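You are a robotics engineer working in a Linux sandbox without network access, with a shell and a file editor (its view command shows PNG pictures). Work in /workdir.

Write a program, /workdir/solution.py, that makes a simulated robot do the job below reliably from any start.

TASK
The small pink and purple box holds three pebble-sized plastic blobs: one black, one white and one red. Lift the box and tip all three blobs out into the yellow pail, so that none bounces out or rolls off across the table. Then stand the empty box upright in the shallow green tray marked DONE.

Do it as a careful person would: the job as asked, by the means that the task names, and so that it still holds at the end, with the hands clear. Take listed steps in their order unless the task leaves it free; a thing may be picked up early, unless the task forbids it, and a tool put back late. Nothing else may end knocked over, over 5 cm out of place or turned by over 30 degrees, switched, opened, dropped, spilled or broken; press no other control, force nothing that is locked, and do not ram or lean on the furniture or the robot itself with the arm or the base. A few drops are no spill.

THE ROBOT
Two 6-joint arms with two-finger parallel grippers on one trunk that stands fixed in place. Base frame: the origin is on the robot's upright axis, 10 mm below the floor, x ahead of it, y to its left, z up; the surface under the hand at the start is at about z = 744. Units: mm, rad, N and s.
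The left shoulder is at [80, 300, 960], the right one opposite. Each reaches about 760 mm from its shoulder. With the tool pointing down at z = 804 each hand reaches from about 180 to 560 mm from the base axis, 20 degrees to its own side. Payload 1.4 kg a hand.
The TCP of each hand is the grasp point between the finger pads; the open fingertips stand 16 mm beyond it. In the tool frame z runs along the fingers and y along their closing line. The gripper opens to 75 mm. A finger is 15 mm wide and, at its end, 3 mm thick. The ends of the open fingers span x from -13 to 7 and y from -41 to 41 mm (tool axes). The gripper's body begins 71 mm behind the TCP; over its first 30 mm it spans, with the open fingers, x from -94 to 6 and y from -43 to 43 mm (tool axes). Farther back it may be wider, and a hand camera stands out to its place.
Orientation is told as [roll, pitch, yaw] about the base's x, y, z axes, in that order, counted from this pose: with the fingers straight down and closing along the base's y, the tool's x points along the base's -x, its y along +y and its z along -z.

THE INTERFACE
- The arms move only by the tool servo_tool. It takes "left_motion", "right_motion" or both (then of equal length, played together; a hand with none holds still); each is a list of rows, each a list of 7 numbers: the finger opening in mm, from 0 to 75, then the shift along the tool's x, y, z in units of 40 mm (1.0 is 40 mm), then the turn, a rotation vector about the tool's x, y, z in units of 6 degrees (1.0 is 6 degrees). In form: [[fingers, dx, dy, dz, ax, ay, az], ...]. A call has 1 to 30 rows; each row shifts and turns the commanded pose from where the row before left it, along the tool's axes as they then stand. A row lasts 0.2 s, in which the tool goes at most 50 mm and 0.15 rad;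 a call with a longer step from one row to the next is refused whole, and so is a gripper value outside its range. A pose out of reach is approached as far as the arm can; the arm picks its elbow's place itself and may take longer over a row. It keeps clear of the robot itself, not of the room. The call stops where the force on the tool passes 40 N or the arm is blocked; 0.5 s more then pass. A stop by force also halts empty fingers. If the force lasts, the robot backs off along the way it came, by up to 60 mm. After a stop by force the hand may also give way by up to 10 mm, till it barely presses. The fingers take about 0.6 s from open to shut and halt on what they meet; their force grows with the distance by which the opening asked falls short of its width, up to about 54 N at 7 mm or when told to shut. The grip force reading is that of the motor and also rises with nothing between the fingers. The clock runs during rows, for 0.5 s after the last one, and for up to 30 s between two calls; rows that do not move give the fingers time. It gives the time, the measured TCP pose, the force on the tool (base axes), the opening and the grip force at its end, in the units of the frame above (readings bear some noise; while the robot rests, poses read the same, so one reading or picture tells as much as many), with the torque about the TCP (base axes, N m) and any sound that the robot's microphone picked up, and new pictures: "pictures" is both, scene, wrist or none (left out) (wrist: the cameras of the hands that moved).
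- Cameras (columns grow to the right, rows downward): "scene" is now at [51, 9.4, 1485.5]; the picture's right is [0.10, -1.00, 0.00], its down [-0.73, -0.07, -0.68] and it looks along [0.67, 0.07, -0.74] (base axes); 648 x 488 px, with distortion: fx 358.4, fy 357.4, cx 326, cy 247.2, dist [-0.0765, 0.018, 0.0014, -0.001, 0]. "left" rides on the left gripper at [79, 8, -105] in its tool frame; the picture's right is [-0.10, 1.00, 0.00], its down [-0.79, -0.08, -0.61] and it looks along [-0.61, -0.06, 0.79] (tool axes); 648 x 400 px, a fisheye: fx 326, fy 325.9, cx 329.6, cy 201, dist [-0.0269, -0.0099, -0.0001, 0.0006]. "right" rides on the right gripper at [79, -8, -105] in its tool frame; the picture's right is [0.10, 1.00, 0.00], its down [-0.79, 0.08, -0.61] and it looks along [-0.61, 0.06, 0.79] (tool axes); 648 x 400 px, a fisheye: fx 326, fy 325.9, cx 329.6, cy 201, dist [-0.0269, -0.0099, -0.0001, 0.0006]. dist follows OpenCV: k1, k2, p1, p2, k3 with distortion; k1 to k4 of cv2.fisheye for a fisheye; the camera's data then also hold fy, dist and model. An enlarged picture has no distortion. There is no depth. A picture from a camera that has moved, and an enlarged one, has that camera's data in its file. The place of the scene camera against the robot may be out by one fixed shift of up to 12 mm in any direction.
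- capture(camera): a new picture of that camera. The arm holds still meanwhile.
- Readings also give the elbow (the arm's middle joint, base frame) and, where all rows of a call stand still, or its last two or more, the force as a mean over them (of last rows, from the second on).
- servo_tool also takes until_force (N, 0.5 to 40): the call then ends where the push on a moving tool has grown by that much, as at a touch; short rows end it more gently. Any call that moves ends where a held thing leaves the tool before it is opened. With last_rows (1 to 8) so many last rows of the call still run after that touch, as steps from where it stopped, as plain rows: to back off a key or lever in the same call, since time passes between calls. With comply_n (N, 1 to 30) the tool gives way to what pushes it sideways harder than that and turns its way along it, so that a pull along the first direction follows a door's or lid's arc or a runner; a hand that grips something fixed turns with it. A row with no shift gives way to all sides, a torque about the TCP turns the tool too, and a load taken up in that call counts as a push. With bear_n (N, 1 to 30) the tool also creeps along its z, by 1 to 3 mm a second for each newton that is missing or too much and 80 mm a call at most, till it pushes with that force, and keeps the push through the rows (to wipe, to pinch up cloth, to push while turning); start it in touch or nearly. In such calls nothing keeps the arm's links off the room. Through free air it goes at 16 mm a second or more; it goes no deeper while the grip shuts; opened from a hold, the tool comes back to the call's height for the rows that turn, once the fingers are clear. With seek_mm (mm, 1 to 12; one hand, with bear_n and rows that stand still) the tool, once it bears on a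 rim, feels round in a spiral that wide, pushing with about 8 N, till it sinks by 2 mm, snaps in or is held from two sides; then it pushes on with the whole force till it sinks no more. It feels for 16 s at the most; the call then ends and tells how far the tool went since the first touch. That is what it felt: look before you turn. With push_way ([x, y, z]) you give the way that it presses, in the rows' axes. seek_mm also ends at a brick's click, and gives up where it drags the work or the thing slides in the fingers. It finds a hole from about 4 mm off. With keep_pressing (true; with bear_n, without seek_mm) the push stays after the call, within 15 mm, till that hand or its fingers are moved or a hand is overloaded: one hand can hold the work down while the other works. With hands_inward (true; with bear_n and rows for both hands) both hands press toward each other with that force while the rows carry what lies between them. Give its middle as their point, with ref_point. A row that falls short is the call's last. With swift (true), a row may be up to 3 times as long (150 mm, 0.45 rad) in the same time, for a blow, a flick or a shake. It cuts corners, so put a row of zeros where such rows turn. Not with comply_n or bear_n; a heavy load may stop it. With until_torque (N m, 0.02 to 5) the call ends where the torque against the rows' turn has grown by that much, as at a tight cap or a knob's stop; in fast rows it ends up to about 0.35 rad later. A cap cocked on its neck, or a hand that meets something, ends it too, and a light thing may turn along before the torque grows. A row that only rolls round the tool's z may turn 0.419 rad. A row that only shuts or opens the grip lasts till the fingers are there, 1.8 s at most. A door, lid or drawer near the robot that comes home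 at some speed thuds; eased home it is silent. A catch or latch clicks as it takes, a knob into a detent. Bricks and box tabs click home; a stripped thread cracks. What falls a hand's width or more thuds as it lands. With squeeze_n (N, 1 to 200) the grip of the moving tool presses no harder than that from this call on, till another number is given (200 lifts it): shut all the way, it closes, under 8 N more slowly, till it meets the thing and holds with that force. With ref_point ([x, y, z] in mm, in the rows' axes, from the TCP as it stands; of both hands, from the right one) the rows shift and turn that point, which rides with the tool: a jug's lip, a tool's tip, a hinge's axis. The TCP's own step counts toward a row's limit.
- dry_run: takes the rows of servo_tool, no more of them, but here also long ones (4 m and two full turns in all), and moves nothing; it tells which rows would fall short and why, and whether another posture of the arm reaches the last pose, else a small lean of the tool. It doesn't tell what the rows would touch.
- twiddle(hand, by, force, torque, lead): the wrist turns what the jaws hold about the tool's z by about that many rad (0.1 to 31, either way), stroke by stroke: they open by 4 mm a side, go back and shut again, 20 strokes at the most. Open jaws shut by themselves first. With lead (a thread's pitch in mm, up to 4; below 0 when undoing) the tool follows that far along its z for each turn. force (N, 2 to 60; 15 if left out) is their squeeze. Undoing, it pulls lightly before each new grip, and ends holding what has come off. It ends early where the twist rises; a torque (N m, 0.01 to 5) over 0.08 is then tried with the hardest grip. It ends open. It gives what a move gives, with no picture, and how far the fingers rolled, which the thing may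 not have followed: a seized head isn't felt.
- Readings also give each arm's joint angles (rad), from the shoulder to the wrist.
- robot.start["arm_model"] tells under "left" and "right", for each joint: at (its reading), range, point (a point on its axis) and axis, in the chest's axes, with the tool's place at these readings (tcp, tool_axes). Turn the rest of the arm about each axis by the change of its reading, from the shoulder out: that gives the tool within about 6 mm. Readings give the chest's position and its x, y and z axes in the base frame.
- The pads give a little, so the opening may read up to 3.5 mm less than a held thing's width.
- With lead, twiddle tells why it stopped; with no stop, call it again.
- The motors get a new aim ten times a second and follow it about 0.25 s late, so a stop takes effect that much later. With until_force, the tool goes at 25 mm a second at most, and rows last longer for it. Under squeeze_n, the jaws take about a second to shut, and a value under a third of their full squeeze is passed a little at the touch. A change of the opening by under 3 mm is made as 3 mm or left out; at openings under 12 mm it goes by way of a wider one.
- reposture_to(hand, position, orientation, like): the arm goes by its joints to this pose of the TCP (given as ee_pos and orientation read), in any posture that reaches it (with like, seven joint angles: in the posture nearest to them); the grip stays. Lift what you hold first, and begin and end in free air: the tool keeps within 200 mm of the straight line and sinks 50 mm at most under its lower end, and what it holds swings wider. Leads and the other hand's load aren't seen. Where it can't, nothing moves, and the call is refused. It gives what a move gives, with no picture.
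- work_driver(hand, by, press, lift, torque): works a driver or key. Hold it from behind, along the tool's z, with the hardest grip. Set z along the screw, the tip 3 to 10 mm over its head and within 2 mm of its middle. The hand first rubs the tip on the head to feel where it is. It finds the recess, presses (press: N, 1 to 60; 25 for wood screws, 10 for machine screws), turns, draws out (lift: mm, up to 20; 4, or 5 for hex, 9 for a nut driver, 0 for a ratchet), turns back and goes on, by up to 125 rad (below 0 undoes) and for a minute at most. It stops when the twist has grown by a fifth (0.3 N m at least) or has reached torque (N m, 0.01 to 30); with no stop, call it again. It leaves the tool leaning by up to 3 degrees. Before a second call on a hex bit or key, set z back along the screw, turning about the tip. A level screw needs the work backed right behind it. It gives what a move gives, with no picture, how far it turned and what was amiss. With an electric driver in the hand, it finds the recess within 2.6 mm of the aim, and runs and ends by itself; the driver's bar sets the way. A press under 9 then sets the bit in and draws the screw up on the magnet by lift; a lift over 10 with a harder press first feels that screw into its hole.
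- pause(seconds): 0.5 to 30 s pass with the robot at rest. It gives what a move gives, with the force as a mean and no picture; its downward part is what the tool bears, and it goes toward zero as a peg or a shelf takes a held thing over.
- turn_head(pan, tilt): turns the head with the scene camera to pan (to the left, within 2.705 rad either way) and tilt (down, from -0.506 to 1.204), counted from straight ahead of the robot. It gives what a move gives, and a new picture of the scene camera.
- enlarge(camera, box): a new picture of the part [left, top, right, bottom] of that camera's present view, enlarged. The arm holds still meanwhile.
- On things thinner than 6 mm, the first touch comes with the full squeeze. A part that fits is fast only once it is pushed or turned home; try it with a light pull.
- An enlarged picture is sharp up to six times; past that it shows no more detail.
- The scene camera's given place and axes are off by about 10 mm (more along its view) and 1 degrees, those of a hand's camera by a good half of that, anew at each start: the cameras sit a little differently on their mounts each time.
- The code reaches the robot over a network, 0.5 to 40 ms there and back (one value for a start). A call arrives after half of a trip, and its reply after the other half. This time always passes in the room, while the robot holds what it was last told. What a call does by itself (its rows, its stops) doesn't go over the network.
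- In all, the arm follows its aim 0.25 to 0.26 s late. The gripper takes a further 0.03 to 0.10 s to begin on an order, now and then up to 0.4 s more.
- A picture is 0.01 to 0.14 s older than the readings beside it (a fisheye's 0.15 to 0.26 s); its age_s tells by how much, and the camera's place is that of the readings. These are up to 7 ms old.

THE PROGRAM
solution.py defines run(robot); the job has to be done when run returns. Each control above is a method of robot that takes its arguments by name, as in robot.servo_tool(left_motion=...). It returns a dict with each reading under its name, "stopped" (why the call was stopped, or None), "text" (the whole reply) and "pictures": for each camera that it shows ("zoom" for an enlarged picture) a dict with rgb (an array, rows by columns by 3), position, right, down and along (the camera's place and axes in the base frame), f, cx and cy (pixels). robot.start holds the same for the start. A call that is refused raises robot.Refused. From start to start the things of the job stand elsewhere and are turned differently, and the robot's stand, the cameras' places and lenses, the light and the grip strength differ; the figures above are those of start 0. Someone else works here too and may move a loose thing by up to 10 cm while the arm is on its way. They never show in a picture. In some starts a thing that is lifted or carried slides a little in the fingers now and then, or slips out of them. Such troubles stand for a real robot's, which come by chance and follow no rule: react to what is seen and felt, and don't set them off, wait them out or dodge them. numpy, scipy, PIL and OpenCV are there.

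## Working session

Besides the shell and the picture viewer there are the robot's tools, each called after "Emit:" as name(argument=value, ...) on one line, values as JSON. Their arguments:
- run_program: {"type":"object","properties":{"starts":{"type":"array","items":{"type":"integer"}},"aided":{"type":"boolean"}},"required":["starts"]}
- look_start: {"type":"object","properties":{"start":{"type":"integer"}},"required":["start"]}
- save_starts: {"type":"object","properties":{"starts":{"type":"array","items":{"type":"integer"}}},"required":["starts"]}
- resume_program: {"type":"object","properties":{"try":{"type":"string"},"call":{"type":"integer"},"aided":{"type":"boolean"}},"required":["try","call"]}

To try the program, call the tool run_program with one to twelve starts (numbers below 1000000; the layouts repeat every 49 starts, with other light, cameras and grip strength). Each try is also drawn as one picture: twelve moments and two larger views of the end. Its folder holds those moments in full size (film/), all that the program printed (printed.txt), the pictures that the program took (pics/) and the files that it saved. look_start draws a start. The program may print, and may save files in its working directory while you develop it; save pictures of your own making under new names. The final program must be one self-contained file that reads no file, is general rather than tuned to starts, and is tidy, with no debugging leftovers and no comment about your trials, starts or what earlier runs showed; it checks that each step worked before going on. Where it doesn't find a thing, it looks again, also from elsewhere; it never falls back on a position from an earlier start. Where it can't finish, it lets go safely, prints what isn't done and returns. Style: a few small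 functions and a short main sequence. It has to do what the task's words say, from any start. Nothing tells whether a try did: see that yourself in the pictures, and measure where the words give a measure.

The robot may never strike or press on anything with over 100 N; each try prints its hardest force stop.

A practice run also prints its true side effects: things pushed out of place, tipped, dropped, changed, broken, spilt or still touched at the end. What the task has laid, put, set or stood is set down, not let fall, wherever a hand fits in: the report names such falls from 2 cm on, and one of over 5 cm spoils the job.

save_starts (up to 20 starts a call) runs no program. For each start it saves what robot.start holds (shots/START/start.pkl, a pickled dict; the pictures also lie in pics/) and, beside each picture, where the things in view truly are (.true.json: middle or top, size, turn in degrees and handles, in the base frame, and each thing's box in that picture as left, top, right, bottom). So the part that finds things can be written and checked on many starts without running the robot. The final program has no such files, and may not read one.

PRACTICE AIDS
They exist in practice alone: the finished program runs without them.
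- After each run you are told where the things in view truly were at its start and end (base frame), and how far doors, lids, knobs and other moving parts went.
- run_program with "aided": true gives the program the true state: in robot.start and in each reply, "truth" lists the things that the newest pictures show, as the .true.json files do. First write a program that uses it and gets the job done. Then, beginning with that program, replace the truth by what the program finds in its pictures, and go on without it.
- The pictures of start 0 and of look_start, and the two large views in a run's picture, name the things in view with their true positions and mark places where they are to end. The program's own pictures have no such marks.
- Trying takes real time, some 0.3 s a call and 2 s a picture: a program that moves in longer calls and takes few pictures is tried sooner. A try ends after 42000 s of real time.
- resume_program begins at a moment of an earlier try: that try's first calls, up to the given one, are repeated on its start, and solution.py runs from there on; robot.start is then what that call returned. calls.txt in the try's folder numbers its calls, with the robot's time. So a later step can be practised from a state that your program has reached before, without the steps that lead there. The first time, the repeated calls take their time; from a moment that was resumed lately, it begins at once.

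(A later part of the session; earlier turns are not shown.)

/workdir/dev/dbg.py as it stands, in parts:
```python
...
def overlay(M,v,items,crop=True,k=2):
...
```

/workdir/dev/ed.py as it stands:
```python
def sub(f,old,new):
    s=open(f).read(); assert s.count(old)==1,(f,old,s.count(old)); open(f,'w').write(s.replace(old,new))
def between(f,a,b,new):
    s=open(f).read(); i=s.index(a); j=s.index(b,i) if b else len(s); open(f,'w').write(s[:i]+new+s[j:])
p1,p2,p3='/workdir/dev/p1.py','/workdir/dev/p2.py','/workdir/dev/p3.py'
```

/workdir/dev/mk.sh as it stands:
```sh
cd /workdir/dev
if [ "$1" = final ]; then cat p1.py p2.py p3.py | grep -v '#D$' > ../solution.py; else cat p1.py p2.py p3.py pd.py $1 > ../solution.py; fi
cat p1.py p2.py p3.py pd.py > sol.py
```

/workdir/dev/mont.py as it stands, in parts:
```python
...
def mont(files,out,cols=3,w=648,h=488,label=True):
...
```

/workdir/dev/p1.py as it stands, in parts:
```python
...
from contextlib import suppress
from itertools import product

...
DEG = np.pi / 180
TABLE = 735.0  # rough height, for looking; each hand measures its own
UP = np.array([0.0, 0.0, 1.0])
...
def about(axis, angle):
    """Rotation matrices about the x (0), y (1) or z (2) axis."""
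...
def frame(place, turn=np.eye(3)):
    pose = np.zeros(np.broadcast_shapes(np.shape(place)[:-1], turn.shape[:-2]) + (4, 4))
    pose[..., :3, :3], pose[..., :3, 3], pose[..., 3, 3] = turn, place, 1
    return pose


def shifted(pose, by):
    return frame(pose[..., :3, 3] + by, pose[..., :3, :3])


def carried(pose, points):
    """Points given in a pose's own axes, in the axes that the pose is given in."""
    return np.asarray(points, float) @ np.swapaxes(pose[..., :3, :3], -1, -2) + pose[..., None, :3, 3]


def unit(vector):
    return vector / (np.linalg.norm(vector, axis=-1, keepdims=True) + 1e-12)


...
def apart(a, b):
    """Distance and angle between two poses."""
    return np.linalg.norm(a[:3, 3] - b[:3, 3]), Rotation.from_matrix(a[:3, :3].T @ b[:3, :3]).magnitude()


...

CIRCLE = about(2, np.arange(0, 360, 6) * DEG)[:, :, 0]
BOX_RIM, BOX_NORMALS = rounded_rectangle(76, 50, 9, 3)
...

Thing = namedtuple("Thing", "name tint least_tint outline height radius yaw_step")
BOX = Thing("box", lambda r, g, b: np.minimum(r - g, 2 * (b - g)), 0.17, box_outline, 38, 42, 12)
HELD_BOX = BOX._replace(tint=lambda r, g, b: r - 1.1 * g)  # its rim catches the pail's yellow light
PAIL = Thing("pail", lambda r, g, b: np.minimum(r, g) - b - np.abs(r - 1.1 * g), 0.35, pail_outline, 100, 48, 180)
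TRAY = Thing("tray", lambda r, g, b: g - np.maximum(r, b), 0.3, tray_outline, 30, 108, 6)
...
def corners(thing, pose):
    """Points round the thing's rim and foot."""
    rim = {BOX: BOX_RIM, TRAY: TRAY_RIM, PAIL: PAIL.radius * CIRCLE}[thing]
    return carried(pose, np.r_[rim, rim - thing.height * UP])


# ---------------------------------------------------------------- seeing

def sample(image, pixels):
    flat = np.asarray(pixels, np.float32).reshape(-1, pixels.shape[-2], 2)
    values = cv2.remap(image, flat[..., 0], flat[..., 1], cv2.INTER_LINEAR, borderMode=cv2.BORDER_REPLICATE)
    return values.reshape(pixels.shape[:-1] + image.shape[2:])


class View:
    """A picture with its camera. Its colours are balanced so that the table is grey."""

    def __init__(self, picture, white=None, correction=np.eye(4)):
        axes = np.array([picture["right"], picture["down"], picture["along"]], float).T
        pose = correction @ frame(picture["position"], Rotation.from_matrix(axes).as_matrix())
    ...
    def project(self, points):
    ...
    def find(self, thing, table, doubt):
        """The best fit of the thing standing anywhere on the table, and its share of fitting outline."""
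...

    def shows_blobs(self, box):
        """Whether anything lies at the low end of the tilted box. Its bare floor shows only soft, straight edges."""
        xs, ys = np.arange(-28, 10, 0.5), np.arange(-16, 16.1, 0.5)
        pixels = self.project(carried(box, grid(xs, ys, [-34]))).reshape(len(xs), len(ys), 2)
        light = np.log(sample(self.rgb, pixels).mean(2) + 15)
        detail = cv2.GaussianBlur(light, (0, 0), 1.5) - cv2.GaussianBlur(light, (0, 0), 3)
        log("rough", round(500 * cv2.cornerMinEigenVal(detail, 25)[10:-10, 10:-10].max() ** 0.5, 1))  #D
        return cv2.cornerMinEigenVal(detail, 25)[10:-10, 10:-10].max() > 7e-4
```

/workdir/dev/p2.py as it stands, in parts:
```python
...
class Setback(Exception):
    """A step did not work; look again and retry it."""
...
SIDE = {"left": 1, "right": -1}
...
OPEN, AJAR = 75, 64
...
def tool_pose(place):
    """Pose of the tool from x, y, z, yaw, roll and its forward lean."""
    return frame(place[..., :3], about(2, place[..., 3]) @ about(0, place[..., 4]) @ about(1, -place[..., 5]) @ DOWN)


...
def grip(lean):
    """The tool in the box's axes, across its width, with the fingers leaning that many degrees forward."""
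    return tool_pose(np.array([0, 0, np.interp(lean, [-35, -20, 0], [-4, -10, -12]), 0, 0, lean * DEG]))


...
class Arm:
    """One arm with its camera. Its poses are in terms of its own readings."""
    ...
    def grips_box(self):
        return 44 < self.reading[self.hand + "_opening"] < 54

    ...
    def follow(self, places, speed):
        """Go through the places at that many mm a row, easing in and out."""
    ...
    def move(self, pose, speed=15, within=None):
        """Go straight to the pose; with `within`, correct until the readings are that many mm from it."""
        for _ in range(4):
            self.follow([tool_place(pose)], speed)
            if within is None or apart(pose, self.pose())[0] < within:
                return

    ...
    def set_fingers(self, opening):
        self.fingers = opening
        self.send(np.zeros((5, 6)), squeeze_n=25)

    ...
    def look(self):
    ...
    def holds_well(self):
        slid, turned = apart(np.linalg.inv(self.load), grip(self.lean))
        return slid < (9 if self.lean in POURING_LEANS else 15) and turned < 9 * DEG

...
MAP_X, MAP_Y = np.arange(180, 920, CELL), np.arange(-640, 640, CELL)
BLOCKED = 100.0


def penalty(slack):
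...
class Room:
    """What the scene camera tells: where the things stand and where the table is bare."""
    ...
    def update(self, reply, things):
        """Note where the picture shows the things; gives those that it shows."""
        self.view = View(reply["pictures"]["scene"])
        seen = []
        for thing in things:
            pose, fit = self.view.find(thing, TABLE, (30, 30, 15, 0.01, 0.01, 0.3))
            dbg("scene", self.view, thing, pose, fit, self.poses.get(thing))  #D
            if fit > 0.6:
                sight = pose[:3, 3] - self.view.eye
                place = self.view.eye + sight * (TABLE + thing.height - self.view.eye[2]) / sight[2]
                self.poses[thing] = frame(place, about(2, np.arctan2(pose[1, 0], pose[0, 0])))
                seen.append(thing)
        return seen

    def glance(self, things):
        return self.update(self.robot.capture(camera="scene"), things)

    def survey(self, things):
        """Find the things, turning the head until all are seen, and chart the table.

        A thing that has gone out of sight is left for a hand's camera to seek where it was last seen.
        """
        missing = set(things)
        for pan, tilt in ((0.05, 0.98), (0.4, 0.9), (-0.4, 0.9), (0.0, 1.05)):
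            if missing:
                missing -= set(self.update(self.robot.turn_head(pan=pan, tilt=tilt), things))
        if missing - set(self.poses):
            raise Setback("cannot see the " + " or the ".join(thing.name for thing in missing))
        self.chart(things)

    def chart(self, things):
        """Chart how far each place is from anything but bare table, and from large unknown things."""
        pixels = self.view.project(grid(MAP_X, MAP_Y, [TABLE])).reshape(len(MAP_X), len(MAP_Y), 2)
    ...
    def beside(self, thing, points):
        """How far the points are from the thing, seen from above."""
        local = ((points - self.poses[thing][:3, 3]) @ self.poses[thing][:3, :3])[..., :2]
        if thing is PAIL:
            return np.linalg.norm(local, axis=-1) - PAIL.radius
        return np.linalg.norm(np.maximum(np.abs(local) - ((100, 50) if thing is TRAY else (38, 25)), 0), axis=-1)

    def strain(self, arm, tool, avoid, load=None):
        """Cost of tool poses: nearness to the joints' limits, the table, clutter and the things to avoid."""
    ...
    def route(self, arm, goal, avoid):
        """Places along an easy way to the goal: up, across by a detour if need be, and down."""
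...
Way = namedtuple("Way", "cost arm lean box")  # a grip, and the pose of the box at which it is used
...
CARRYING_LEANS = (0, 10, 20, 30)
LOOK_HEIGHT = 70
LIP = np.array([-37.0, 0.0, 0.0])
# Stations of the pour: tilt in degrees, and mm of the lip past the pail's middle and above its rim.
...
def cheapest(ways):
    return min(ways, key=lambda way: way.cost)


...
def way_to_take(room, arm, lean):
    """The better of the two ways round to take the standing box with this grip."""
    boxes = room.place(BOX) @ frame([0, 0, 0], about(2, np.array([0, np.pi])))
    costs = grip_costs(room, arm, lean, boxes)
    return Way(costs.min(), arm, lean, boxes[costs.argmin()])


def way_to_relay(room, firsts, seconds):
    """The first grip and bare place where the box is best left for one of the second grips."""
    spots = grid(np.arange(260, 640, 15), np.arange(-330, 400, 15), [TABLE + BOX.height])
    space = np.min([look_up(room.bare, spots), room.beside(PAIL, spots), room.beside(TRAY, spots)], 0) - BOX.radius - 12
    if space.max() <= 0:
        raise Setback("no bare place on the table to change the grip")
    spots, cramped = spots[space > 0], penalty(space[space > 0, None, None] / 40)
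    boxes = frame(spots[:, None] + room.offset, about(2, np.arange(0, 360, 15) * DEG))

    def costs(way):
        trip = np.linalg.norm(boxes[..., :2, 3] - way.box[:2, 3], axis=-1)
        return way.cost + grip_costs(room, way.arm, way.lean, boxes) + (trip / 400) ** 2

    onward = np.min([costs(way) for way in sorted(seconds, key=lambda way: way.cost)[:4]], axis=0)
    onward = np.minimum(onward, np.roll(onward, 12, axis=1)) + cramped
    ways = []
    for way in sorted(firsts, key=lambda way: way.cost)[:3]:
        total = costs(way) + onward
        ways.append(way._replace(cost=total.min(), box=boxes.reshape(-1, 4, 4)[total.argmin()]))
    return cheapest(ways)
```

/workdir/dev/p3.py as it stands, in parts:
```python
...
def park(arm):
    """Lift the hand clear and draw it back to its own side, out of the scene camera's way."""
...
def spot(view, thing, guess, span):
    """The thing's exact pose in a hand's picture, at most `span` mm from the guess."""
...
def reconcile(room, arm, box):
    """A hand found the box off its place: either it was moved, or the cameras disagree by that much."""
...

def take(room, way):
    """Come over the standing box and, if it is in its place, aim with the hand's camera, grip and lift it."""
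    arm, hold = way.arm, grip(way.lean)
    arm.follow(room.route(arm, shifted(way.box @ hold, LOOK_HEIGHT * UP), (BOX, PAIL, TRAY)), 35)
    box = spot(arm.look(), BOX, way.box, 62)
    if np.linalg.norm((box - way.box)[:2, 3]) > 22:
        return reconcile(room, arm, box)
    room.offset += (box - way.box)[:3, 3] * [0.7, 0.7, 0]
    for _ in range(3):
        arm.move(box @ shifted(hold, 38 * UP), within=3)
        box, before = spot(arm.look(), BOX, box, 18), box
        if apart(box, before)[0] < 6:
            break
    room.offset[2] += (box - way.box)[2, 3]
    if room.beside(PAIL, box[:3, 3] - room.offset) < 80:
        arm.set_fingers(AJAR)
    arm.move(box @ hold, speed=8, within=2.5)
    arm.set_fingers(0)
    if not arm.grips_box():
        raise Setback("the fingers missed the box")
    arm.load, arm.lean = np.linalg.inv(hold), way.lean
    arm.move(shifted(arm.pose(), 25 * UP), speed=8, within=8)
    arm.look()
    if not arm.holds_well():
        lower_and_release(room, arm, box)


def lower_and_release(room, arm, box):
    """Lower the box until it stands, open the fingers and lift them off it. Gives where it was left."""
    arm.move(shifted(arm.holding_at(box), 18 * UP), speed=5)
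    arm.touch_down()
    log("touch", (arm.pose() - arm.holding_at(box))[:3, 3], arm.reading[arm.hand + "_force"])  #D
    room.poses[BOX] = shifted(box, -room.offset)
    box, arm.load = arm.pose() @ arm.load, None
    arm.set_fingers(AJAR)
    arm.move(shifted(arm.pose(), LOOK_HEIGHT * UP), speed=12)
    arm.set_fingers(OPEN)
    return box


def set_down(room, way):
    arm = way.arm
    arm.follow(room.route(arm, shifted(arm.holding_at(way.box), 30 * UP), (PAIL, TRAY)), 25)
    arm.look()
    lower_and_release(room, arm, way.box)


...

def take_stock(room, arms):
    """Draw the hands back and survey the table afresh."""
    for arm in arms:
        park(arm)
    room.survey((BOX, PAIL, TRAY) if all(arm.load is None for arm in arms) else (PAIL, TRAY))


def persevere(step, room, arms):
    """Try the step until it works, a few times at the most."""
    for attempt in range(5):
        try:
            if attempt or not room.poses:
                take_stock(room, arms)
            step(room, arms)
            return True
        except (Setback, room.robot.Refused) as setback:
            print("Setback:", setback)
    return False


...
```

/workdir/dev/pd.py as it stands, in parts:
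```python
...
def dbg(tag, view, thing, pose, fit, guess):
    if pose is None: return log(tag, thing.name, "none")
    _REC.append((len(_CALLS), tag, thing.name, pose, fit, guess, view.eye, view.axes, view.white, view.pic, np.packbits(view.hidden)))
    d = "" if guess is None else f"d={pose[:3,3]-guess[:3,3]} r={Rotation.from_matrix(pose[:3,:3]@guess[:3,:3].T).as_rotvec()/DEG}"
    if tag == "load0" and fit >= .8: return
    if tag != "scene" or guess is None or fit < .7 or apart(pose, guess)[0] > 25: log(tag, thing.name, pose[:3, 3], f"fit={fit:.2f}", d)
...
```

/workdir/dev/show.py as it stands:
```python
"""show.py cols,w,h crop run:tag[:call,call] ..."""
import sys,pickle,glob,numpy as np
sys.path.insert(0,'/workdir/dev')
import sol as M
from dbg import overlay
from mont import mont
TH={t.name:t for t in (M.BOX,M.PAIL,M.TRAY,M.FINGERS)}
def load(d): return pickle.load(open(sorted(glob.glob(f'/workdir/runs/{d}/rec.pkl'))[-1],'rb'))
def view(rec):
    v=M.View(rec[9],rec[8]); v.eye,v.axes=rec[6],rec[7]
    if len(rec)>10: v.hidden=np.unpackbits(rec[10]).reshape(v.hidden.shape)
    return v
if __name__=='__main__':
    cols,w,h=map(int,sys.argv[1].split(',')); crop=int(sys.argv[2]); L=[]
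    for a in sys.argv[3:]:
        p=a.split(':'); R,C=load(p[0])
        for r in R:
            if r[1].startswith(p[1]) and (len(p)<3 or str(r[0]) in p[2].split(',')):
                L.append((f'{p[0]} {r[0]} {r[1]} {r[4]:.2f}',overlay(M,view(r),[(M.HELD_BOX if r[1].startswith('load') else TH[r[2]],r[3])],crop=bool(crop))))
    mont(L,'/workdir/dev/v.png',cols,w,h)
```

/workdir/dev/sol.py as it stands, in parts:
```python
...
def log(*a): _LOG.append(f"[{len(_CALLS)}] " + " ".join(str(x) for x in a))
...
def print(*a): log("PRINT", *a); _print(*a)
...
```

View /workdir/runs/014_start18/film.png

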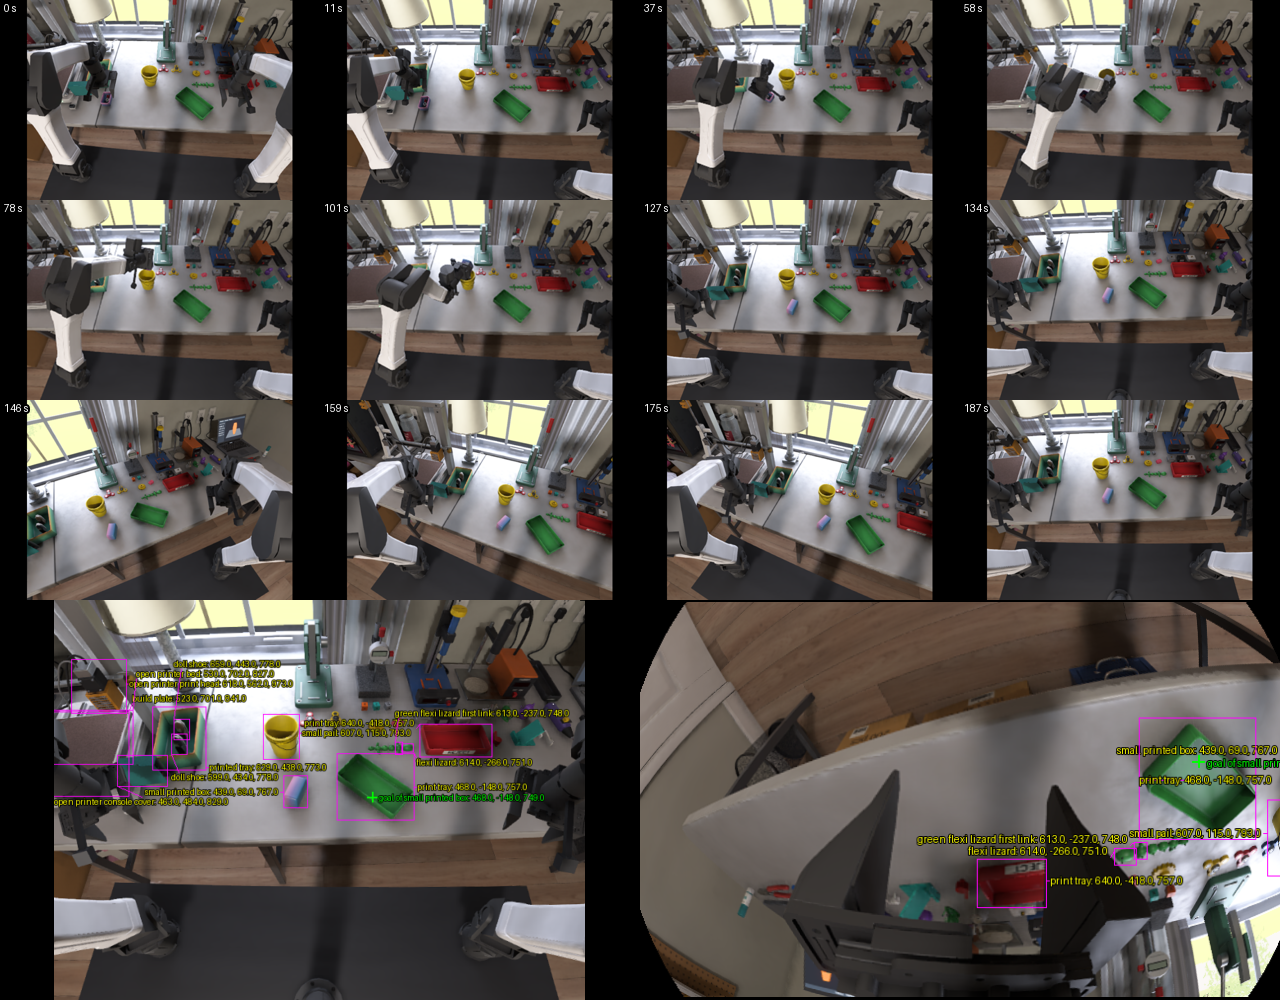

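```bash
cd /workdir && sed -n 55,80p runs/014_start18/calls.txt | cut -c1-160; grep -n -E '^\[(5[89]|6[0-9]|7[0-2])\]' runs/014_start18/log.txt | cut -c1-170; cd dev; python slips.py 014 | head -40; cat slips.py dbg.py mont.py
```

```text
55 94.6 s servo_tool
56 95.9 s servo_tool
57 96.6 s servo_tool
58 98.1 s servo_tool
59 99.4 s servo_tool
60 100.7 s servo_tool
61 102.2 s servo_tool
62 103.8 s servo_tool
63 109.3 s servo_tool
64 110.0 s servo_tool
65 110.0 s capture
66 118.6 s servo_tool
67 120.5 s servo_tool
68 126.2 s servo_tool
69 127.2 s turn_head
70 129.1 s turn_head
71 131.2 s turn_head
72 133.1 s turn_head
73 133.6 s capture
74 137.6 s servo_tool
75 138.4 s servo_tool
76 141.2 s servo_tool
77 142.3 s turn_head
78 144.2 s turn_head
79 146.3 s turn_head
80 148.2 s turn_head
70:[58] lip (110, 21, np.float64(12.0)) [20.1  0.2 11.7]
71:[59] lip (112, 21, np.float64(12.0)) [21.7  0.9 12.1]
72:[60] lip (114, 21, np.float64(12.0)) [21.7  1.2 11.7]
73:[61] lip (117, 21, np.float64(12.0)) [20.8 -0.  11.7]
74:[62] lip (120, 21, np.float64(12.0)) [21.  -1.3 12.4]
75:[64] empty box [569.3 130.5 921.2] fit=1.00 
76:[64] rough 5.7
77:[65] scene tray [ 491.6 -149.9  786.4] fit=0.91 d=[-13.8   5.   21.4] r=[0.1 0.  0.1]
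78:[65] ways [('r', 0, 0.2), ('r', 10, 0.0), ('r', 20, 0.2), ('r', 30, 0.4)]
79:[65] route left -60.0 0.0 120.0 0.9 0.7 0.1
80:[66] STOPPED stopped in row 30 (left hand): the held thing left the tool; the commanded pose is now the measured one
81:[66] HEARD thud
82:[66] PRINT Setback: the box slipped out of the fingers
83:[69] scene box [482.7  70.4 774. ] fit=0.37 d=[ -64.4 -166.     1. ] r=[ -0.  -0. -86.]
84:[69] scene tray [ 492.  -150.2  785.8] fit=0.89 d=[-13.7   4.6  20.8] r=[ 0.1  0.  -0. ]
85:[70] scene box [474.2  75.3 774.4] fit=0.30 d=[ -72.8 -161.2    1.4] r=[  0.   -0.  -85.1]
86:[70] scene pail [631.3 121.2 856. ] fit=1.00 d=[-25.1   0.4  21. ] r=[ 0.1 -0.   2.1]
87:[71] scene box [481.8  64.4 773.8] fit=0.36 d=[ -65.3 -172.1    0.8] r=[  0.   -0.  -85.6]
88:[72] scene box [484.8  69.7 773.8] fit=0.37 d=[ -62.2 -166.7    0.8] r=[  0.   -0.  -85.6]
89:[72] scene tray [ 492.6 -150.7  788.1] fit=0.93 d=[-13.8   9.7  23.1] r=[ 0.1  0.  -0.3]
014_start18 l grip# 2 row 30 t since grip 56.3 moved [ -73. -171.  159.] steps [ 4.  4.  5.  5.  5.  5.  5.  5.  5.  5.  5.  5.  5.  5.  5.  5.  5.  5.  5.  5.  5.  5.  5.  5.  5.  5.  5.  5. 11. 11.] tilt 90 thud
014_start24 l grip# 2 row 5 t since grip 6.1 moved [ -0.   1. 100.] steps [ 7. 13. 20. 20. 20.] tilt 0 None
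014_start45 r grip# 3 row 5 t since grip 5.8 moved [-38. -43.  56.] steps [ 8. 16. 19. 24. 23.] tilt 0 None
014_start45 r grip# 4 row 9 t since grip 6.0 moved [ -65. -144.   59.] steps [ 8. 16. 20. 24. 24. 24. 24. 24. 24.] tilt 0 None
import sys,glob,re; sys.path.insert(0,'/workdir/dev')
import numpy as np, sol as M
from show import load
from fric import pose
for p in sys.argv[1:]:
  for d in sorted(glob.glob(f'/workdir/runs/{p}*')):
    d=d.split('/')[-1]; R,C=load(d); C=[c for c in C if 'left_opening' in c[2]]
    for i,(n,k,r) in enumerate(C):
        if r['stopped'] and 'left the tool' in r['stopped']:
            h='left' if 'left_motion' in k else 'right'; j=i
            while C[j][2][h+'_opening']<55 or j==i: j-=1
            g=C[j+1][2]; row=int(re.search(r'row (\d+)',r['stopped'])[1]); m=np.array(k[h+'_motion'])
            B=lambda r:[t for t in r.get('truth',[]) if t['name']=='small printed box']
            b=next((B(c[2])[0] for c in C[i:] if B(c[2])),None)
            nth=sum(1 for a,c in zip(C[:j+1],C[1:j+2]) for q in('left','right') if a[2][q+'_opening']>55>c[2][q+'_opening'])
            print(d,h[0],'grip#',nth,'row',row,'t since grip',round(r['time_s']-g['time_s'],1),'moved',(pose(r,h)-pose(g,h))[:3,3].round(),'steps',(40*np.linalg.norm(m[:row,1:4],axis=1)).round(),'tilt',b and b['tilt'],r.get('heard'))
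import numpy as np, cv2
def resid(M,v,th,P,reach=2):
    pts,tan=v.outline(th,P); px=v.project(M.carried(P,pts)); sc=v.scale(P)
    t=M.unit(v.project(M.carried(P,pts+.1*tan))-px); e,n,f=v.edges(v.tint(th),px,t,max(3,reach*sc),sc)
    return pts,px,((e-px)*n).sum(1)/sc,f
def overlay(M,v,items,crop=True,k=2):
    im=cv2.resize(np.clip(255*(v.rgb/255)**.75,0,255).astype(np.uint8),None,fx=k,fy=k,interpolation=cv2.INTER_CUBIC); A=[]
    for th,P in items:
        if P is None: continue
        pts,px,r,f=resid(M,v,th,P); A.append(px)
        for u,a,b in zip(px,r,f): cv2.circle(im,tuple(map(int,(u+.5)*k)),2,(0,255,255) if b and abs(a)<max(.7,1/v.scale(P)) else (255,0,0),-1)
    if crop and A:
        A=np.vstack(A); lo=np.clip(A.min(0)-20,0,v.size-30).astype(int)*k; hi=np.maximum((A.max(0)+20).astype(int)*k,lo+30); im=im[lo[1]:hi[1],lo[0]:hi[0]]
    return im
import sys
from PIL import Image, ImageDraw
def mont(files,out,cols=3,w=648,h=488,label=True):
    n=len(files); M=Image.new('RGB',(w*cols,h*((n+cols-1)//cols)))
    for i,f in enumerate(files):
        if isinstance(f,str): im=Image.open(f).convert('RGB'); name='/'.join(f.split('/')[-3::2])
        else: name,a=f; im=Image.fromarray(a)
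        s=min(w/im.width,h/im.height); im=im.resize((int(im.width*s),int(im.height*s)),Image.LANCZOS)
        if label: ImageDraw.Draw(im).text((3,3),str(name),fill=(0,255,255))
        M.paste(im,((i%cols)*w,(i//cols)*h))
    M.save(out)
if __name__=='__main__':
    cols,w,h=map(int,sys.argv[1].split(','))
    mont(sys.argv[2:],'/workdir/dev/v.png',cols,w,h)
```

```bash
cd /workdir/dev && cp p1.py p1.bak3 && cp p2.py p2.bak3 && cp p3.py p3.bak3 && cat > e1.py <<'EOF'
from ed import *
# silhouettes of a fallen box
sub(p1,'''Thing = namedtuple("Thing", "name tint least_tint outline height radius yaw_step")
''','''def silhouette(body, eye):
    """The outline of a convex body with these corners."""
    across = unit(np.cross(UP, eye))
    seen = (body - eye) @ np.array([across, np.cross(across, unit(eye)), -unit(eye)]).T
    hull = body[cv2.convexHull(np.float32(seen[:, :2] / seen[:, 2:]), clockwise=True, returnPoints=False).ravel()]
    legs = np.roll(hull, -1, axis=0) - hull
    marks = np.r_[0, np.cumsum(np.linalg.norm(legs, axis=1))]
    stops = np.arange(1, marks[-1], 3)
    leg = np.searchsorted(marks, stops) - 1
    return hull[leg] + (stops - marks[leg])[:, None] * unit(legs[leg]), unit(legs[leg])


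Thing = namedtuple("Thing", "name tint least_tint outline height radius yaw_step")
''')
sub(p1,'''    return carried(pose, np.r_[rim, rim - thing.height * UP])
''','''    return carried(pose, np.r_[rim, rim - thing.height * UP])


# A way for the box to lie: its shape, with the origin on top and y across the faces to grip; the box's pose in that.
Stance = namedtuple("Stance", "shape box length")


def lying(turn):
    length, _, height = np.abs(turn @ [76, 50, 38]).round()
    box = frame(-height / 2 * UP, turn) @ frame(BOX.height / 2 * UP)
    outline = partial(silhouette, corners(BOX, box))
    return Stance(Thing("fallen box", lambda r, g, b: b - g + abs(r - g) / 4, 0.15, outline, height, 42, 12), box, length)


ON_SIDE, ON_END, UPSIDE_DOWN = lying(about(0, np.pi / 2)), lying(about(1, -np.pi / 2)), lying(about(1, np.pi))
''')
sub(p1,'from itertools import product','from functools import partial\nfrom itertools import product')
sub(p1,'''    def shows_blobs(self, box):''','''    def fade(self, box):
        """How much redder the walls of a box with this pose look by its rim than by its foot."""
        wall = BOX_RIM[((carried(np.linalg.inv(box), [self.eye]) - 2 * BOX_RIM) * BOX_NORMALS).sum(1) > 0]
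        colours = [sample(self.rgb, self.project(carried(box, wall - down * UP))) + 5 for down in (7, 31)]
        rim, foot = (np.median(np.log(rgb[:, 0] / rgb[:, 2])) for rgb in colours)
        return rim - foot

    def shows_blobs(self, box):''')
EOF
python e1.py && sh mk.sh && cat > fall.py <<'EOF'
import sys,time; sys.path.insert(0,'/workdir/dev')
import numpy as np, sol as M
from show import load, view
from dbg import overlay
from mont import mont
L=[]
for a in sys.argv[1:]:
    p=a.split(':'); R,C=load(p[0]); done=set()
    for r in R:
        if r[1]=='scene' and r[0] not in done and (len(p)<2 or str(r[0]) in p[1].split(',')):
            done.add(r[0]); v=view(r); t0=time.time(); out=[]
            T={t['name']:t for t in C[r[0]-1][2].get('truth',[])}.get('small printed box')
            P,f=v.find(M.BOX,M.TABLE,(30,30,15,.01,.01,.3)); out.append(f'rim {f:.2f}')
            for n,s in (('side',M.ON_SIDE),('end',M.ON_END),('flat',M.UPSIDE_DOWN)):
                P,f=v.find(s.shape,M.TABLE,(30,30,15,.01,.01,.3))
                if P is None: out.append(n+' none'); continue
                out.append(f'{n} {f:.2f} fade {v.fade(P@s.box):+.2f} {P[:2,3].round()} {np.degrees(np.arctan2(P[1,0],P[0,0])):.0f}')
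                L.append((f'{r[0]} {n} {f:.2f}',overlay(M,v,[(s.shape,P)],k=4)))
            print(p[0],r[0],T and (T['centre'],T['tilt']),' | '.join(out),f'{time.time()-t0:.1f}s')
mont(L[:36],'/workdir/dev/v.png',6,200,200)
EOF
python fall.py 014_start18:2,69,70,71,72
```

```text
014_start18 69 ([439.0, 69.0, 767.0], 90) rim 0.37 | side 0.69 fade -0.51 [477.  74.] -20 | end 0.44 fade -0.46 [467.  80.] 73 | flat 0.47 fade +0.25 [476.  75.] -11 1.0s
014_start18 70 ([439.0, 69.0, 767.0], 90) rim 0.30 | side 0.66 fade -0.52 [472.  79.] -20 | end 0.41 fade -0.44 [461.  84.] 71 | flat 0.47 fade +0.24 [471.  79.] -11 0.9s
014_start18 71 ([439.0, 69.0, 767.0], 90) rim 0.36 | side 0.82 fade -0.51 [477.  69.] -19 | end 0.47 fade -0.46 [465.  73.] 71 | flat 0.42 fade +0.24 [480.  71.] -8 0.9s
014_start18 72 ([439.0, 69.0, 767.0], 90) rim 0.37 | side 0.72 fade -0.51 [480.  74.] -20 | end 0.30 fade -0.02 [ 673. -457.] -91 | flat 0.46 fade +0.25 [478.  73.] -11 0.9s
```

View /workdir/dev/v.png

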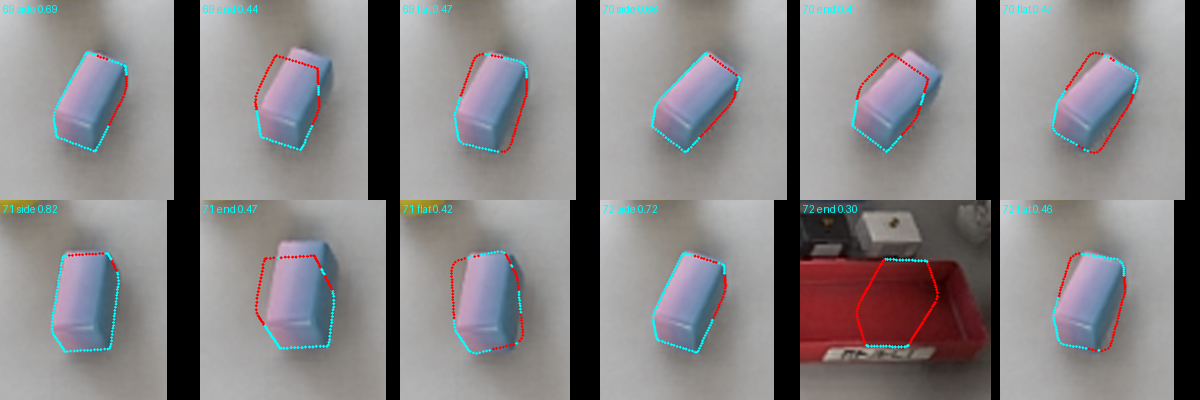

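```bash
cd /workdir/dev && cat > e2.py <<'EOF'
from ed import *
sub(p1,'''    outline = partial(silhouette, corners(BOX, box))
    return Stance(Thing("fallen box", lambda r, g, b: b - g + abs(r - g) / 4, 0.15, outline, height, 42, 12), box, length)
''','''    shape = BOX._replace(name="fallen box", tint=lambda r, g, b: np.minimum(b - g + abs(r - g) / 4, 2 * b - r),
                         least_tint=0.15, outline=partial(silhouette, corners(BOX, box)), height=height)
    return Stance(shape, box, length)
''')
sub(p1,'''    def shows_blobs(self, box):''','''    def find_fallen(self, table, doubt):
        """How the box lies and the pose of that shape, if the picture shows it fallen over."""
        fits = [(0.5, None)]
        for stance in (ON_SIDE, ON_END, UPSIDE_DOWN):
            pose, fit = self.find(stance.shape, table, doubt)
            if fit > 0.5:
                pose = max(pose @ BOTH_WAYS, key=lambda pose: self.fade(pose @ stance.box))
                dbg("fallen", self, stance.shape, pose, fit, None); log("fade", stance.shape.height, self.fade(pose @ stance.box))  #D
                fits.append((fit, (stance, pose) if self.fade(pose @ stance.box) > 0.15 else None))
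        return max(fits, key=lambda fit: fit[0])[1]

    def shows_blobs(self, box):''')
sub(p1,'''CIRCLE = about''','''BOTH_WAYS = frame([0, 0, 0], about(2, np.array([0, np.pi])))
CIRCLE = about''')
sub(p2,'''room.place(BOX) @ frame([0, 0, 0], about(2, np.array([0, np.pi])))''','room.place(BOX) @ BOTH_WAYS')
sub(p2,'44 < self.reading','33 < self.reading')
between(p2,'            pose, fit = self.view.find(thing, TABLE','    def glance','''            pose, fit = self.view.find(thing, TABLE, SCENE_DOUBT)
            dbg("scene", self.view, thing, pose, fit, self.poses.get(thing))  #D
            if fit > 0.6:
                self.poses[thing] = self.on_table(thing, pose)
                seen.append(thing)
        return seen

    def on_table(self, thing, pose):
        """The pose on the same line of sight in which the thing stands level on the table."""
        sight = pose[:3, 3] - self.view.eye
        place = self.view.eye + sight * (TABLE + thing.height - self.view.eye[2]) / sight[2]
        return frame(place, about(2, np.arctan2(pose[1, 0], pose[0, 0])))

''')
sub(p2,'BLOCKED = 100.0\n','BLOCKED = 100.0\nSCENE_DOUBT = (30, 30, 15, 0.01, 0.01, 0.3)\n')
sub(p2,'''        self.chart(things)

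''','''        self.chart(things)
        return missing

''')
sub(p2,'LOOK_HEIGHT = 70\n','TURNING_LEANS = {50: -40, -40: 50}  # taken with one and left with the other, the box makes a quarter turn\nLOOK_HEIGHT = 70\n')
sub(p2,'''def way_to_relay(''','''def edge_grip(stance, lean):
    """The tool in a fallen box's axes, aslant on the upper edge of the face that is to come up."""
    return tool_pose(np.array([12 - stance.length / 2, 0, -12, np.pi * (lean < 0), 0, lean * DEG]))


def way_to_turn(room, arms, stance):
    ways = []
    for arm, lean, box in product(arms, TURNING_LEANS, room.place(BOX) @ BOTH_WAYS[:1 if stance is ON_END else 2]):
        tools = shifted(box @ edge_grip(stance, lean), np.outer([0, LOOK_HEIGHT], UP))
        ways.append(Way(room.strain(arm, tools, (PAIL, TRAY)).sum(), arm, lean, box))
    log("turns", [(w.arm.hand[0], w.lean, round(float(w.cost), 1)) for w in ways])  #D
    return cheapest(ways)


def way_to_relay(''')
between(p3,'def take(room, way):','def lower_and_release','''def close_on(room, arm, shape, box, hold):
    """Aim with the hand's camera, sink round the box and grip it. Gives where it stands."""
    for _ in range(3):
        arm.move(box @ shifted(hold, 38 * UP), within=3)
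        box, before = spot(arm.look(), shape, box, 18), box
        if apart(box, before)[0] < 6:
            break
    if room.beside(PAIL, box[:3, 3] - room.offset) < 80:
        arm.set_fingers(AJAR)
    arm.move(box @ hold, speed=8, within=2.5)
    arm.set_fingers(0)
    if not arm.grips_box():
        raise Setback("the fingers missed the box")
    return box


def take(room, way):
    """Come over the standing box and, if it is in its place, grip and lift it."""
    arm, hold = way.arm, grip(way.lean)
    arm.follow(room.route(arm, shifted(way.box @ hold, LOOK_HEIGHT * UP), (BOX, PAIL, TRAY)), 35)
    box = spot(arm.look(), BOX, way.box, 62)
    if np.linalg.norm((box - way.box)[:2, 3]) > 22:
        return reconcile(room, arm, box)
    room.offset += (box - way.box)[:3, 3] * [0.7, 0.7, 0]
    box = close_on(room, arm, BOX, box, hold)
    room.offset[2] += (box - way.box)[2, 3]
    arm.load, arm.lean = np.linalg.inv(hold), way.lean
    arm.move(shifted(arm.pose(), 25 * UP), speed=8, within=8)
    arm.look()
    if not arm.holds_well():
        lower_and_release(room, arm, box)


''')
between(p3,'def take_stock(room, arms):','def persevere','''def turn_over(room, arms, stance):
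    """Take the fallen box by an upper edge and set it down a quarter turn nearer to upright."""
    cost, arm, lean, box = way_to_turn(room, arms, stance)
    if cost > BLOCKED:
        raise Setback("neither hand can get at the fallen box")
    hold = edge_grip(stance, lean)
    arm.follow(room.route(arm, shifted(box @ hold, LOOK_HEIGHT * UP), (BOX, PAIL, TRAY)), 35)
    close_on(room, arm, stance.shape, spot(arm.look(), stance.shape, box, 62), hold)
    arm.load, arm.lean = np.linalg.inv(hold) @ stance.box, TURNING_LEANS[lean]
    arm.move(shifted(arm.pose(), 50 * UP), speed=8, within=8)
    way = way_to_relay(room, [Way(0, arm, arm.lean, box)], [Way(0, arm, lean, box)])
    set_down(room, way._replace(box=shifted(way.box @ grip(arm.lean) @ arm.load, (stance.length - BOX.height) * UP)))


def take_stock(room, arms):
    """Draw the hands back and survey the table afresh. A box that has fallen over is stood up."""
    for _ in range(4):
        for arm in arms:
            park(arm)
        missing = room.survey((BOX, PAIL, TRAY) if all(arm.load is None for arm in arms) else (PAIL, TRAY))
        fallen = BOX in missing and room.view.find_fallen(TABLE, SCENE_DOUBT)
        if not fallen:
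            return
        stance, pose = fallen
        room.poses[BOX] = room.on_table(stance.shape, pose)
        room.chart((BOX, PAIL, TRAY))
        turn_over(room, arms, stance)


''')
sub('/workdir/dev/pd.py','(len(_CALLS), tag, thing.name, pose','(len(_CALLS), tag, thing.name + (str(int(thing.height)) if "fallen" in thing.name else ""), pose')
sub('/workdir/dev/show.py','def load(d)',"TH.update({s.shape.name+str(int(s.shape.height)):s.shape for s in (M.ON_SIDE,M.ON_END,M.UPSIDE_DOWN)})\ndef load(d)")
EOF
python e2.py && cat > t_resume.py <<'EOF'

def _run(robot):
    r = robot.servo_tool(left_motion=[[75,0,0,0,0,0,0]]*4, right_motion=[[75,0,0,0,0,0,0]]*4, pictures="both")
    robot.start = r
    room, arms = Room(robot), [Arm(robot, hand) for hand in SIDE]
    room.poses[BOX] = frame([547, 236, 773]); room.offset = np.array([-30., 0, 0])
    take_stock(room, arms)
    persevere(stow_box, room, arms)
    persevere(let_go, room, arms)
EOF
sh mk.sh t_resume.py; grep -n reconciled ../runs/014_start18/log.txt
```

```text
12:[7] reconciled left [-45.5 -12.7   3.3]
```

Emit:
resume_program(try="014_start18", call=68, aided=true)

```text
start 18: the program ran to its end; ended at 186 s after 28 calls; force stops 0; side effects: shoe box tipped; picture: runs/015_start18/film.png
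truly, at the start (base frame, mm): small printed box middle [450.0, 345.0, 761.0], turned 2.0 degrees; small pail middle [607.0, 114.0, 793.0], turned -22.0 degrees; purge blob middle [450.0, 345.0, 753.0], turned -88.0 degrees; purge blob middle [473.0, 346.0, 753.0], turned -88.0 degrees; purge blob middle [429.0, 344.0, 753.0], turned -88.0 degrees; print tray middle [468.0, -148.0, 757.0], turned 49.0 degrees; open printer console cover middle [463.0, 484.0, 829.0], turned to -0.0 degrees (shut 0.0, open 150.0); flexi lizard middle [614.0, -266.0, 751.0], turned -88.0 degrees; green flexi lizard first link middle [613.0, -237.0, 748.0], turned to 0.0 degrees (shut 0.0, open 28.0); doll shoe middle [599.0, 434.0, 778.0], turned -88.0 degrees; green flexi lizard second link middle [612.0, -216.0, 748.0], turned to -0.0 degrees (shut 0.0, open 28.0); green flexi lizard third link middle [611.0, -195.0, 747.0], turned to -0.0 degrees (shut 0.0, open 28.0); green flexi lizard fourth link middle [610.0, -174.0, 747.0], turned to 0.0 degrees (shut 0.0, open 28.0); green flexi lizard fifth link middle [610.0, -153.0, 746.0], turned to -0.0 degrees (shut 0.0, open 28.0); printed tray middle [629.0, 438.0, 773.0], turned -82.0 degrees; print tray middle [640.0, -418.0, 757.0], turned -88.0 degrees
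truly, at the end (base frame, mm): small printed box middle [500.0, 227.0, 780.0], turned -43.0 degrees; small pail middle [607.0, 115.0, 793.0], turned -22.0 degrees; print tray middle [468.0, -148.0, 757.0], turned 49.0 degrees; open printer console cover middle [463.0, 484.0, 829.0], turned to -0.0 degrees (shut 0.0, open 150.0); open printer start button middle [486.0, 458.0, 814.0], slid to -0.0 (shut 0.0, open 3.0); open printer file dial middle [474.0, 501.0, 800.0], turned to 0.0 degrees (shut 0.0, open 120.0); open printer stop button middle [486.0, 458.0, 787.0], slid to -0.0 (shut 0.0, open 3.0); doll shoe middle [599.0, 434.0, 778.0], turned -88.0 degrees; open printer print head middle [618.0, 562.0, 973.0], slid to 148.0 (shut 0.0, open 150.0); printed tray middle [629.0, 438.0, 773.0], turned -82.0 degrees; build plate middle [523.0, 701.0, 841.0], turned -84.0 degrees; open printer bed middle [530.0, 702.0, 827.0], slid to -0.0 (shut 0.0, open 160.0); print tray middle [640.0, -418.0, 757.0], turned -88.0 degrees; flexi lizard middle [614.0, -266.0, 751.0], turned -88.0 degrees; doll shoe middle [659.0, 443.0, 778.0], turned -88.0 degrees; green flexi lizard first link middle [613.0, -237.0, 748.0], turned to 0.0 degrees (shut 0.0, open 28.0)
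truly, parts that move: open printer console cover turns from 0 (shut) to 150 (open) degrees: -0 at the start, -0 to -0 on the way, -0 at the end; green flexi lizard first link turns from 0 (shut) to 28 (open) degrees: 0 at the start, 0 to 0 on the way, 0 at the end; green flexi lizard second link turns from 0 (shut) to 28 (open) degrees: -0 at the start, -0 to -0 on the way, -0 at the end; green flexi lizard third link turns from 0 (shut) to 28 (open) degrees: -0 at the start, -0 to -0 on the way, -0 at the end; green flexi lizard fourth link turns from 0 (shut) to 28 (open) degrees: 0 at the start, 0 to 0 on the way, 0 at the end; green flexi lizard fifth link turns from 0 (shut) to 28 (open) degrees: -0 at the start, -0 to -0 on the way, -0 at the end; open printer print head slides from 0 (shut) to 150 (open) mm: 148 at the start, 148 to 148 on the way, 148 at the end; open printer bed slides from 0 (shut) to 160 (open) mm: -0 at the start, -0 to -0 on the way, -0 at the end
~~~~~~~~^^^^^^^^^^^^
  File "solution.py", line 1011, in take_stock
    turn_over(room, arms, stance)
    ~~~~~~~~~^^^^^^^^^^^^^^^^^^^^
  File "solution.py", line 989, in turn_over
    raise Setback("neither hand can get at the fallen box")
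<run_path>.Setback: neither hand can get at the fallen box
```

```bash
cd /workdir && cut -c1-170 runs/015_start18/log.txt | grep -v mount | head -40; cd dev; python show.py 4,320,260 1 015_start18:fallen
```

```text
[2] scene box [482.8  70.4 774.1] fit=0.37 d=[ -64.2 -165.6    1.1] r=[ -0.   -0.  -20.9]
[2] scene pail [642.8 118.2 849.2] fit=0.99 
[2] scene tray [ 492.4 -150.5  784.9] fit=0.88 
[3] scene box [477.   74.6 774.2] fit=0.36 d=[ -70.  -161.4    1.2] r=[  0.   -0.  -20.3]
[4] scene box [468.3  69.3 773.4] fit=0.30 d=[ -78.7 -166.7    0.4] r=[  0.   -0.  -19.2]
[4] scene pail [637.1 110.8 851.1] fit=1.00 d=[-13.8 -13.2  16.1] r=[ -0.4  -0.1 -13.7]
[5] scene box [484.4  69.5 774.5] fit=0.36 d=[ -62.6 -166.5    1.5] r=[ -0.   -0.  -20.6]
[5] scene tray [ 492.  -150.3  788.9] fit=0.96 d=[-14.6   9.9  23.9] r=[ 0.1 -0.  -0.4]
[5] fallen fallen box [479.1  73.8 782.3] fit=0.70 
[5] fade 50.0 0.5024659
[5] turns [('l', 50, 1062.1), ('l', 50, 0.0), ('l', -40, 703.2), ('l', -40, 320.2), ('r', 50, 913.6), ('r', 50, 0.0), ('r', -40, 692.1), ('r', -40, 0.0)]
[5] route left 0.0 0.0 0.0 0.5 0.7 0.0
[7] fallen box fallen box [445.2  69.6 784.9] fit=0.88 d=[-2.1 -3.9 -0.1] r=[ 3.1 -1.9 -1.7]
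[10] fallen box fallen box [445.3  66.2 786.2] fit=0.80 d=[ 0.  -3.4  1.3] r=[-0.5  0.1 -1.8]
[14] route left 0.0 0.0 0.0 0.5 0.7 0.0
[17] load0 box [460.9 214.5 806.1] fit=0.00 d=[0. 0. 0.] r=[0. 0. 0.]
[17] load1 box [474.7 200.5 778.2] fit=0.35 d=[ 13.9 -14.  -27.9] r=[ 3.2  5.8 -0.6]
[20] touch [ 4.   3.4 -5.4] [-0.6, 0.7, -0.5]
[25] scene box [542.3 196.8 773.3] fit=0.33 d=[ 52.2 -19.   -7.7] r=[105.9  -4.  -93.7]
[25] scene tray [ 491.4 -149.9  786.6] fit=0.92 d=[-16.8   5.7  21.6] r=[ 0.1 -0.   0. ]
[26] scene box [ 713.3 -257.9  772.6] fit=0.20 d=[ 223.2 -473.7   -8.4] r=[ 96.5  21.7 -72.7]
[26] scene pail [631.4 121.3 856. ] fit=0.98 d=[-24.7   0.6  21. ] r=[ 0.1 -0.  -6.8]
[27] scene box [524.5 220.5 773.4] fit=0.29 d=[34.4  4.7 -7.6] r=[105.7  -3.5 -93.3]
[28] scene box [ 724.3 -267.2  773.1] fit=0.20 d=[ 234.3 -483.    -7.9] r=[ 94.1  26.5 -68.2]
[28] scene tray [ 492.4 -150.7  788.5] fit=0.95 d=[-14.1   9.6  23.5] r=[ 0.1  0.  -0.4]
[28] fallen fallen box [554.7 241.4 784.7] fit=0.71 
[28] fade 50.0 0.5554541
[28] fallen fallen box [543.  235.3 813.4] fit=0.94 
[28] fade 76.0 0.5903736
[28] fallen fallen box [562.5 244.2 768.7] fit=0.69 
[28] fade 38.0 0.15654235
[28] turns [('l', 50, 1052.4), ('l', -40, 705.2), ('r', 50, 690.7), ('r', -40, 684.9)]
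[28] Traceback (most recent call last):
  File "solution.py", line 1073, in run
    try: _run(_Spy(robot))
         ~~~~^^^^^^^^^^^^^
  File "solution.py", line 1082, in _run
    take_stock(room, arms)
    ~~~~~~~~~~^^^^^^^^^^^^
  File "solution.py", line 1011, in take_stock
```

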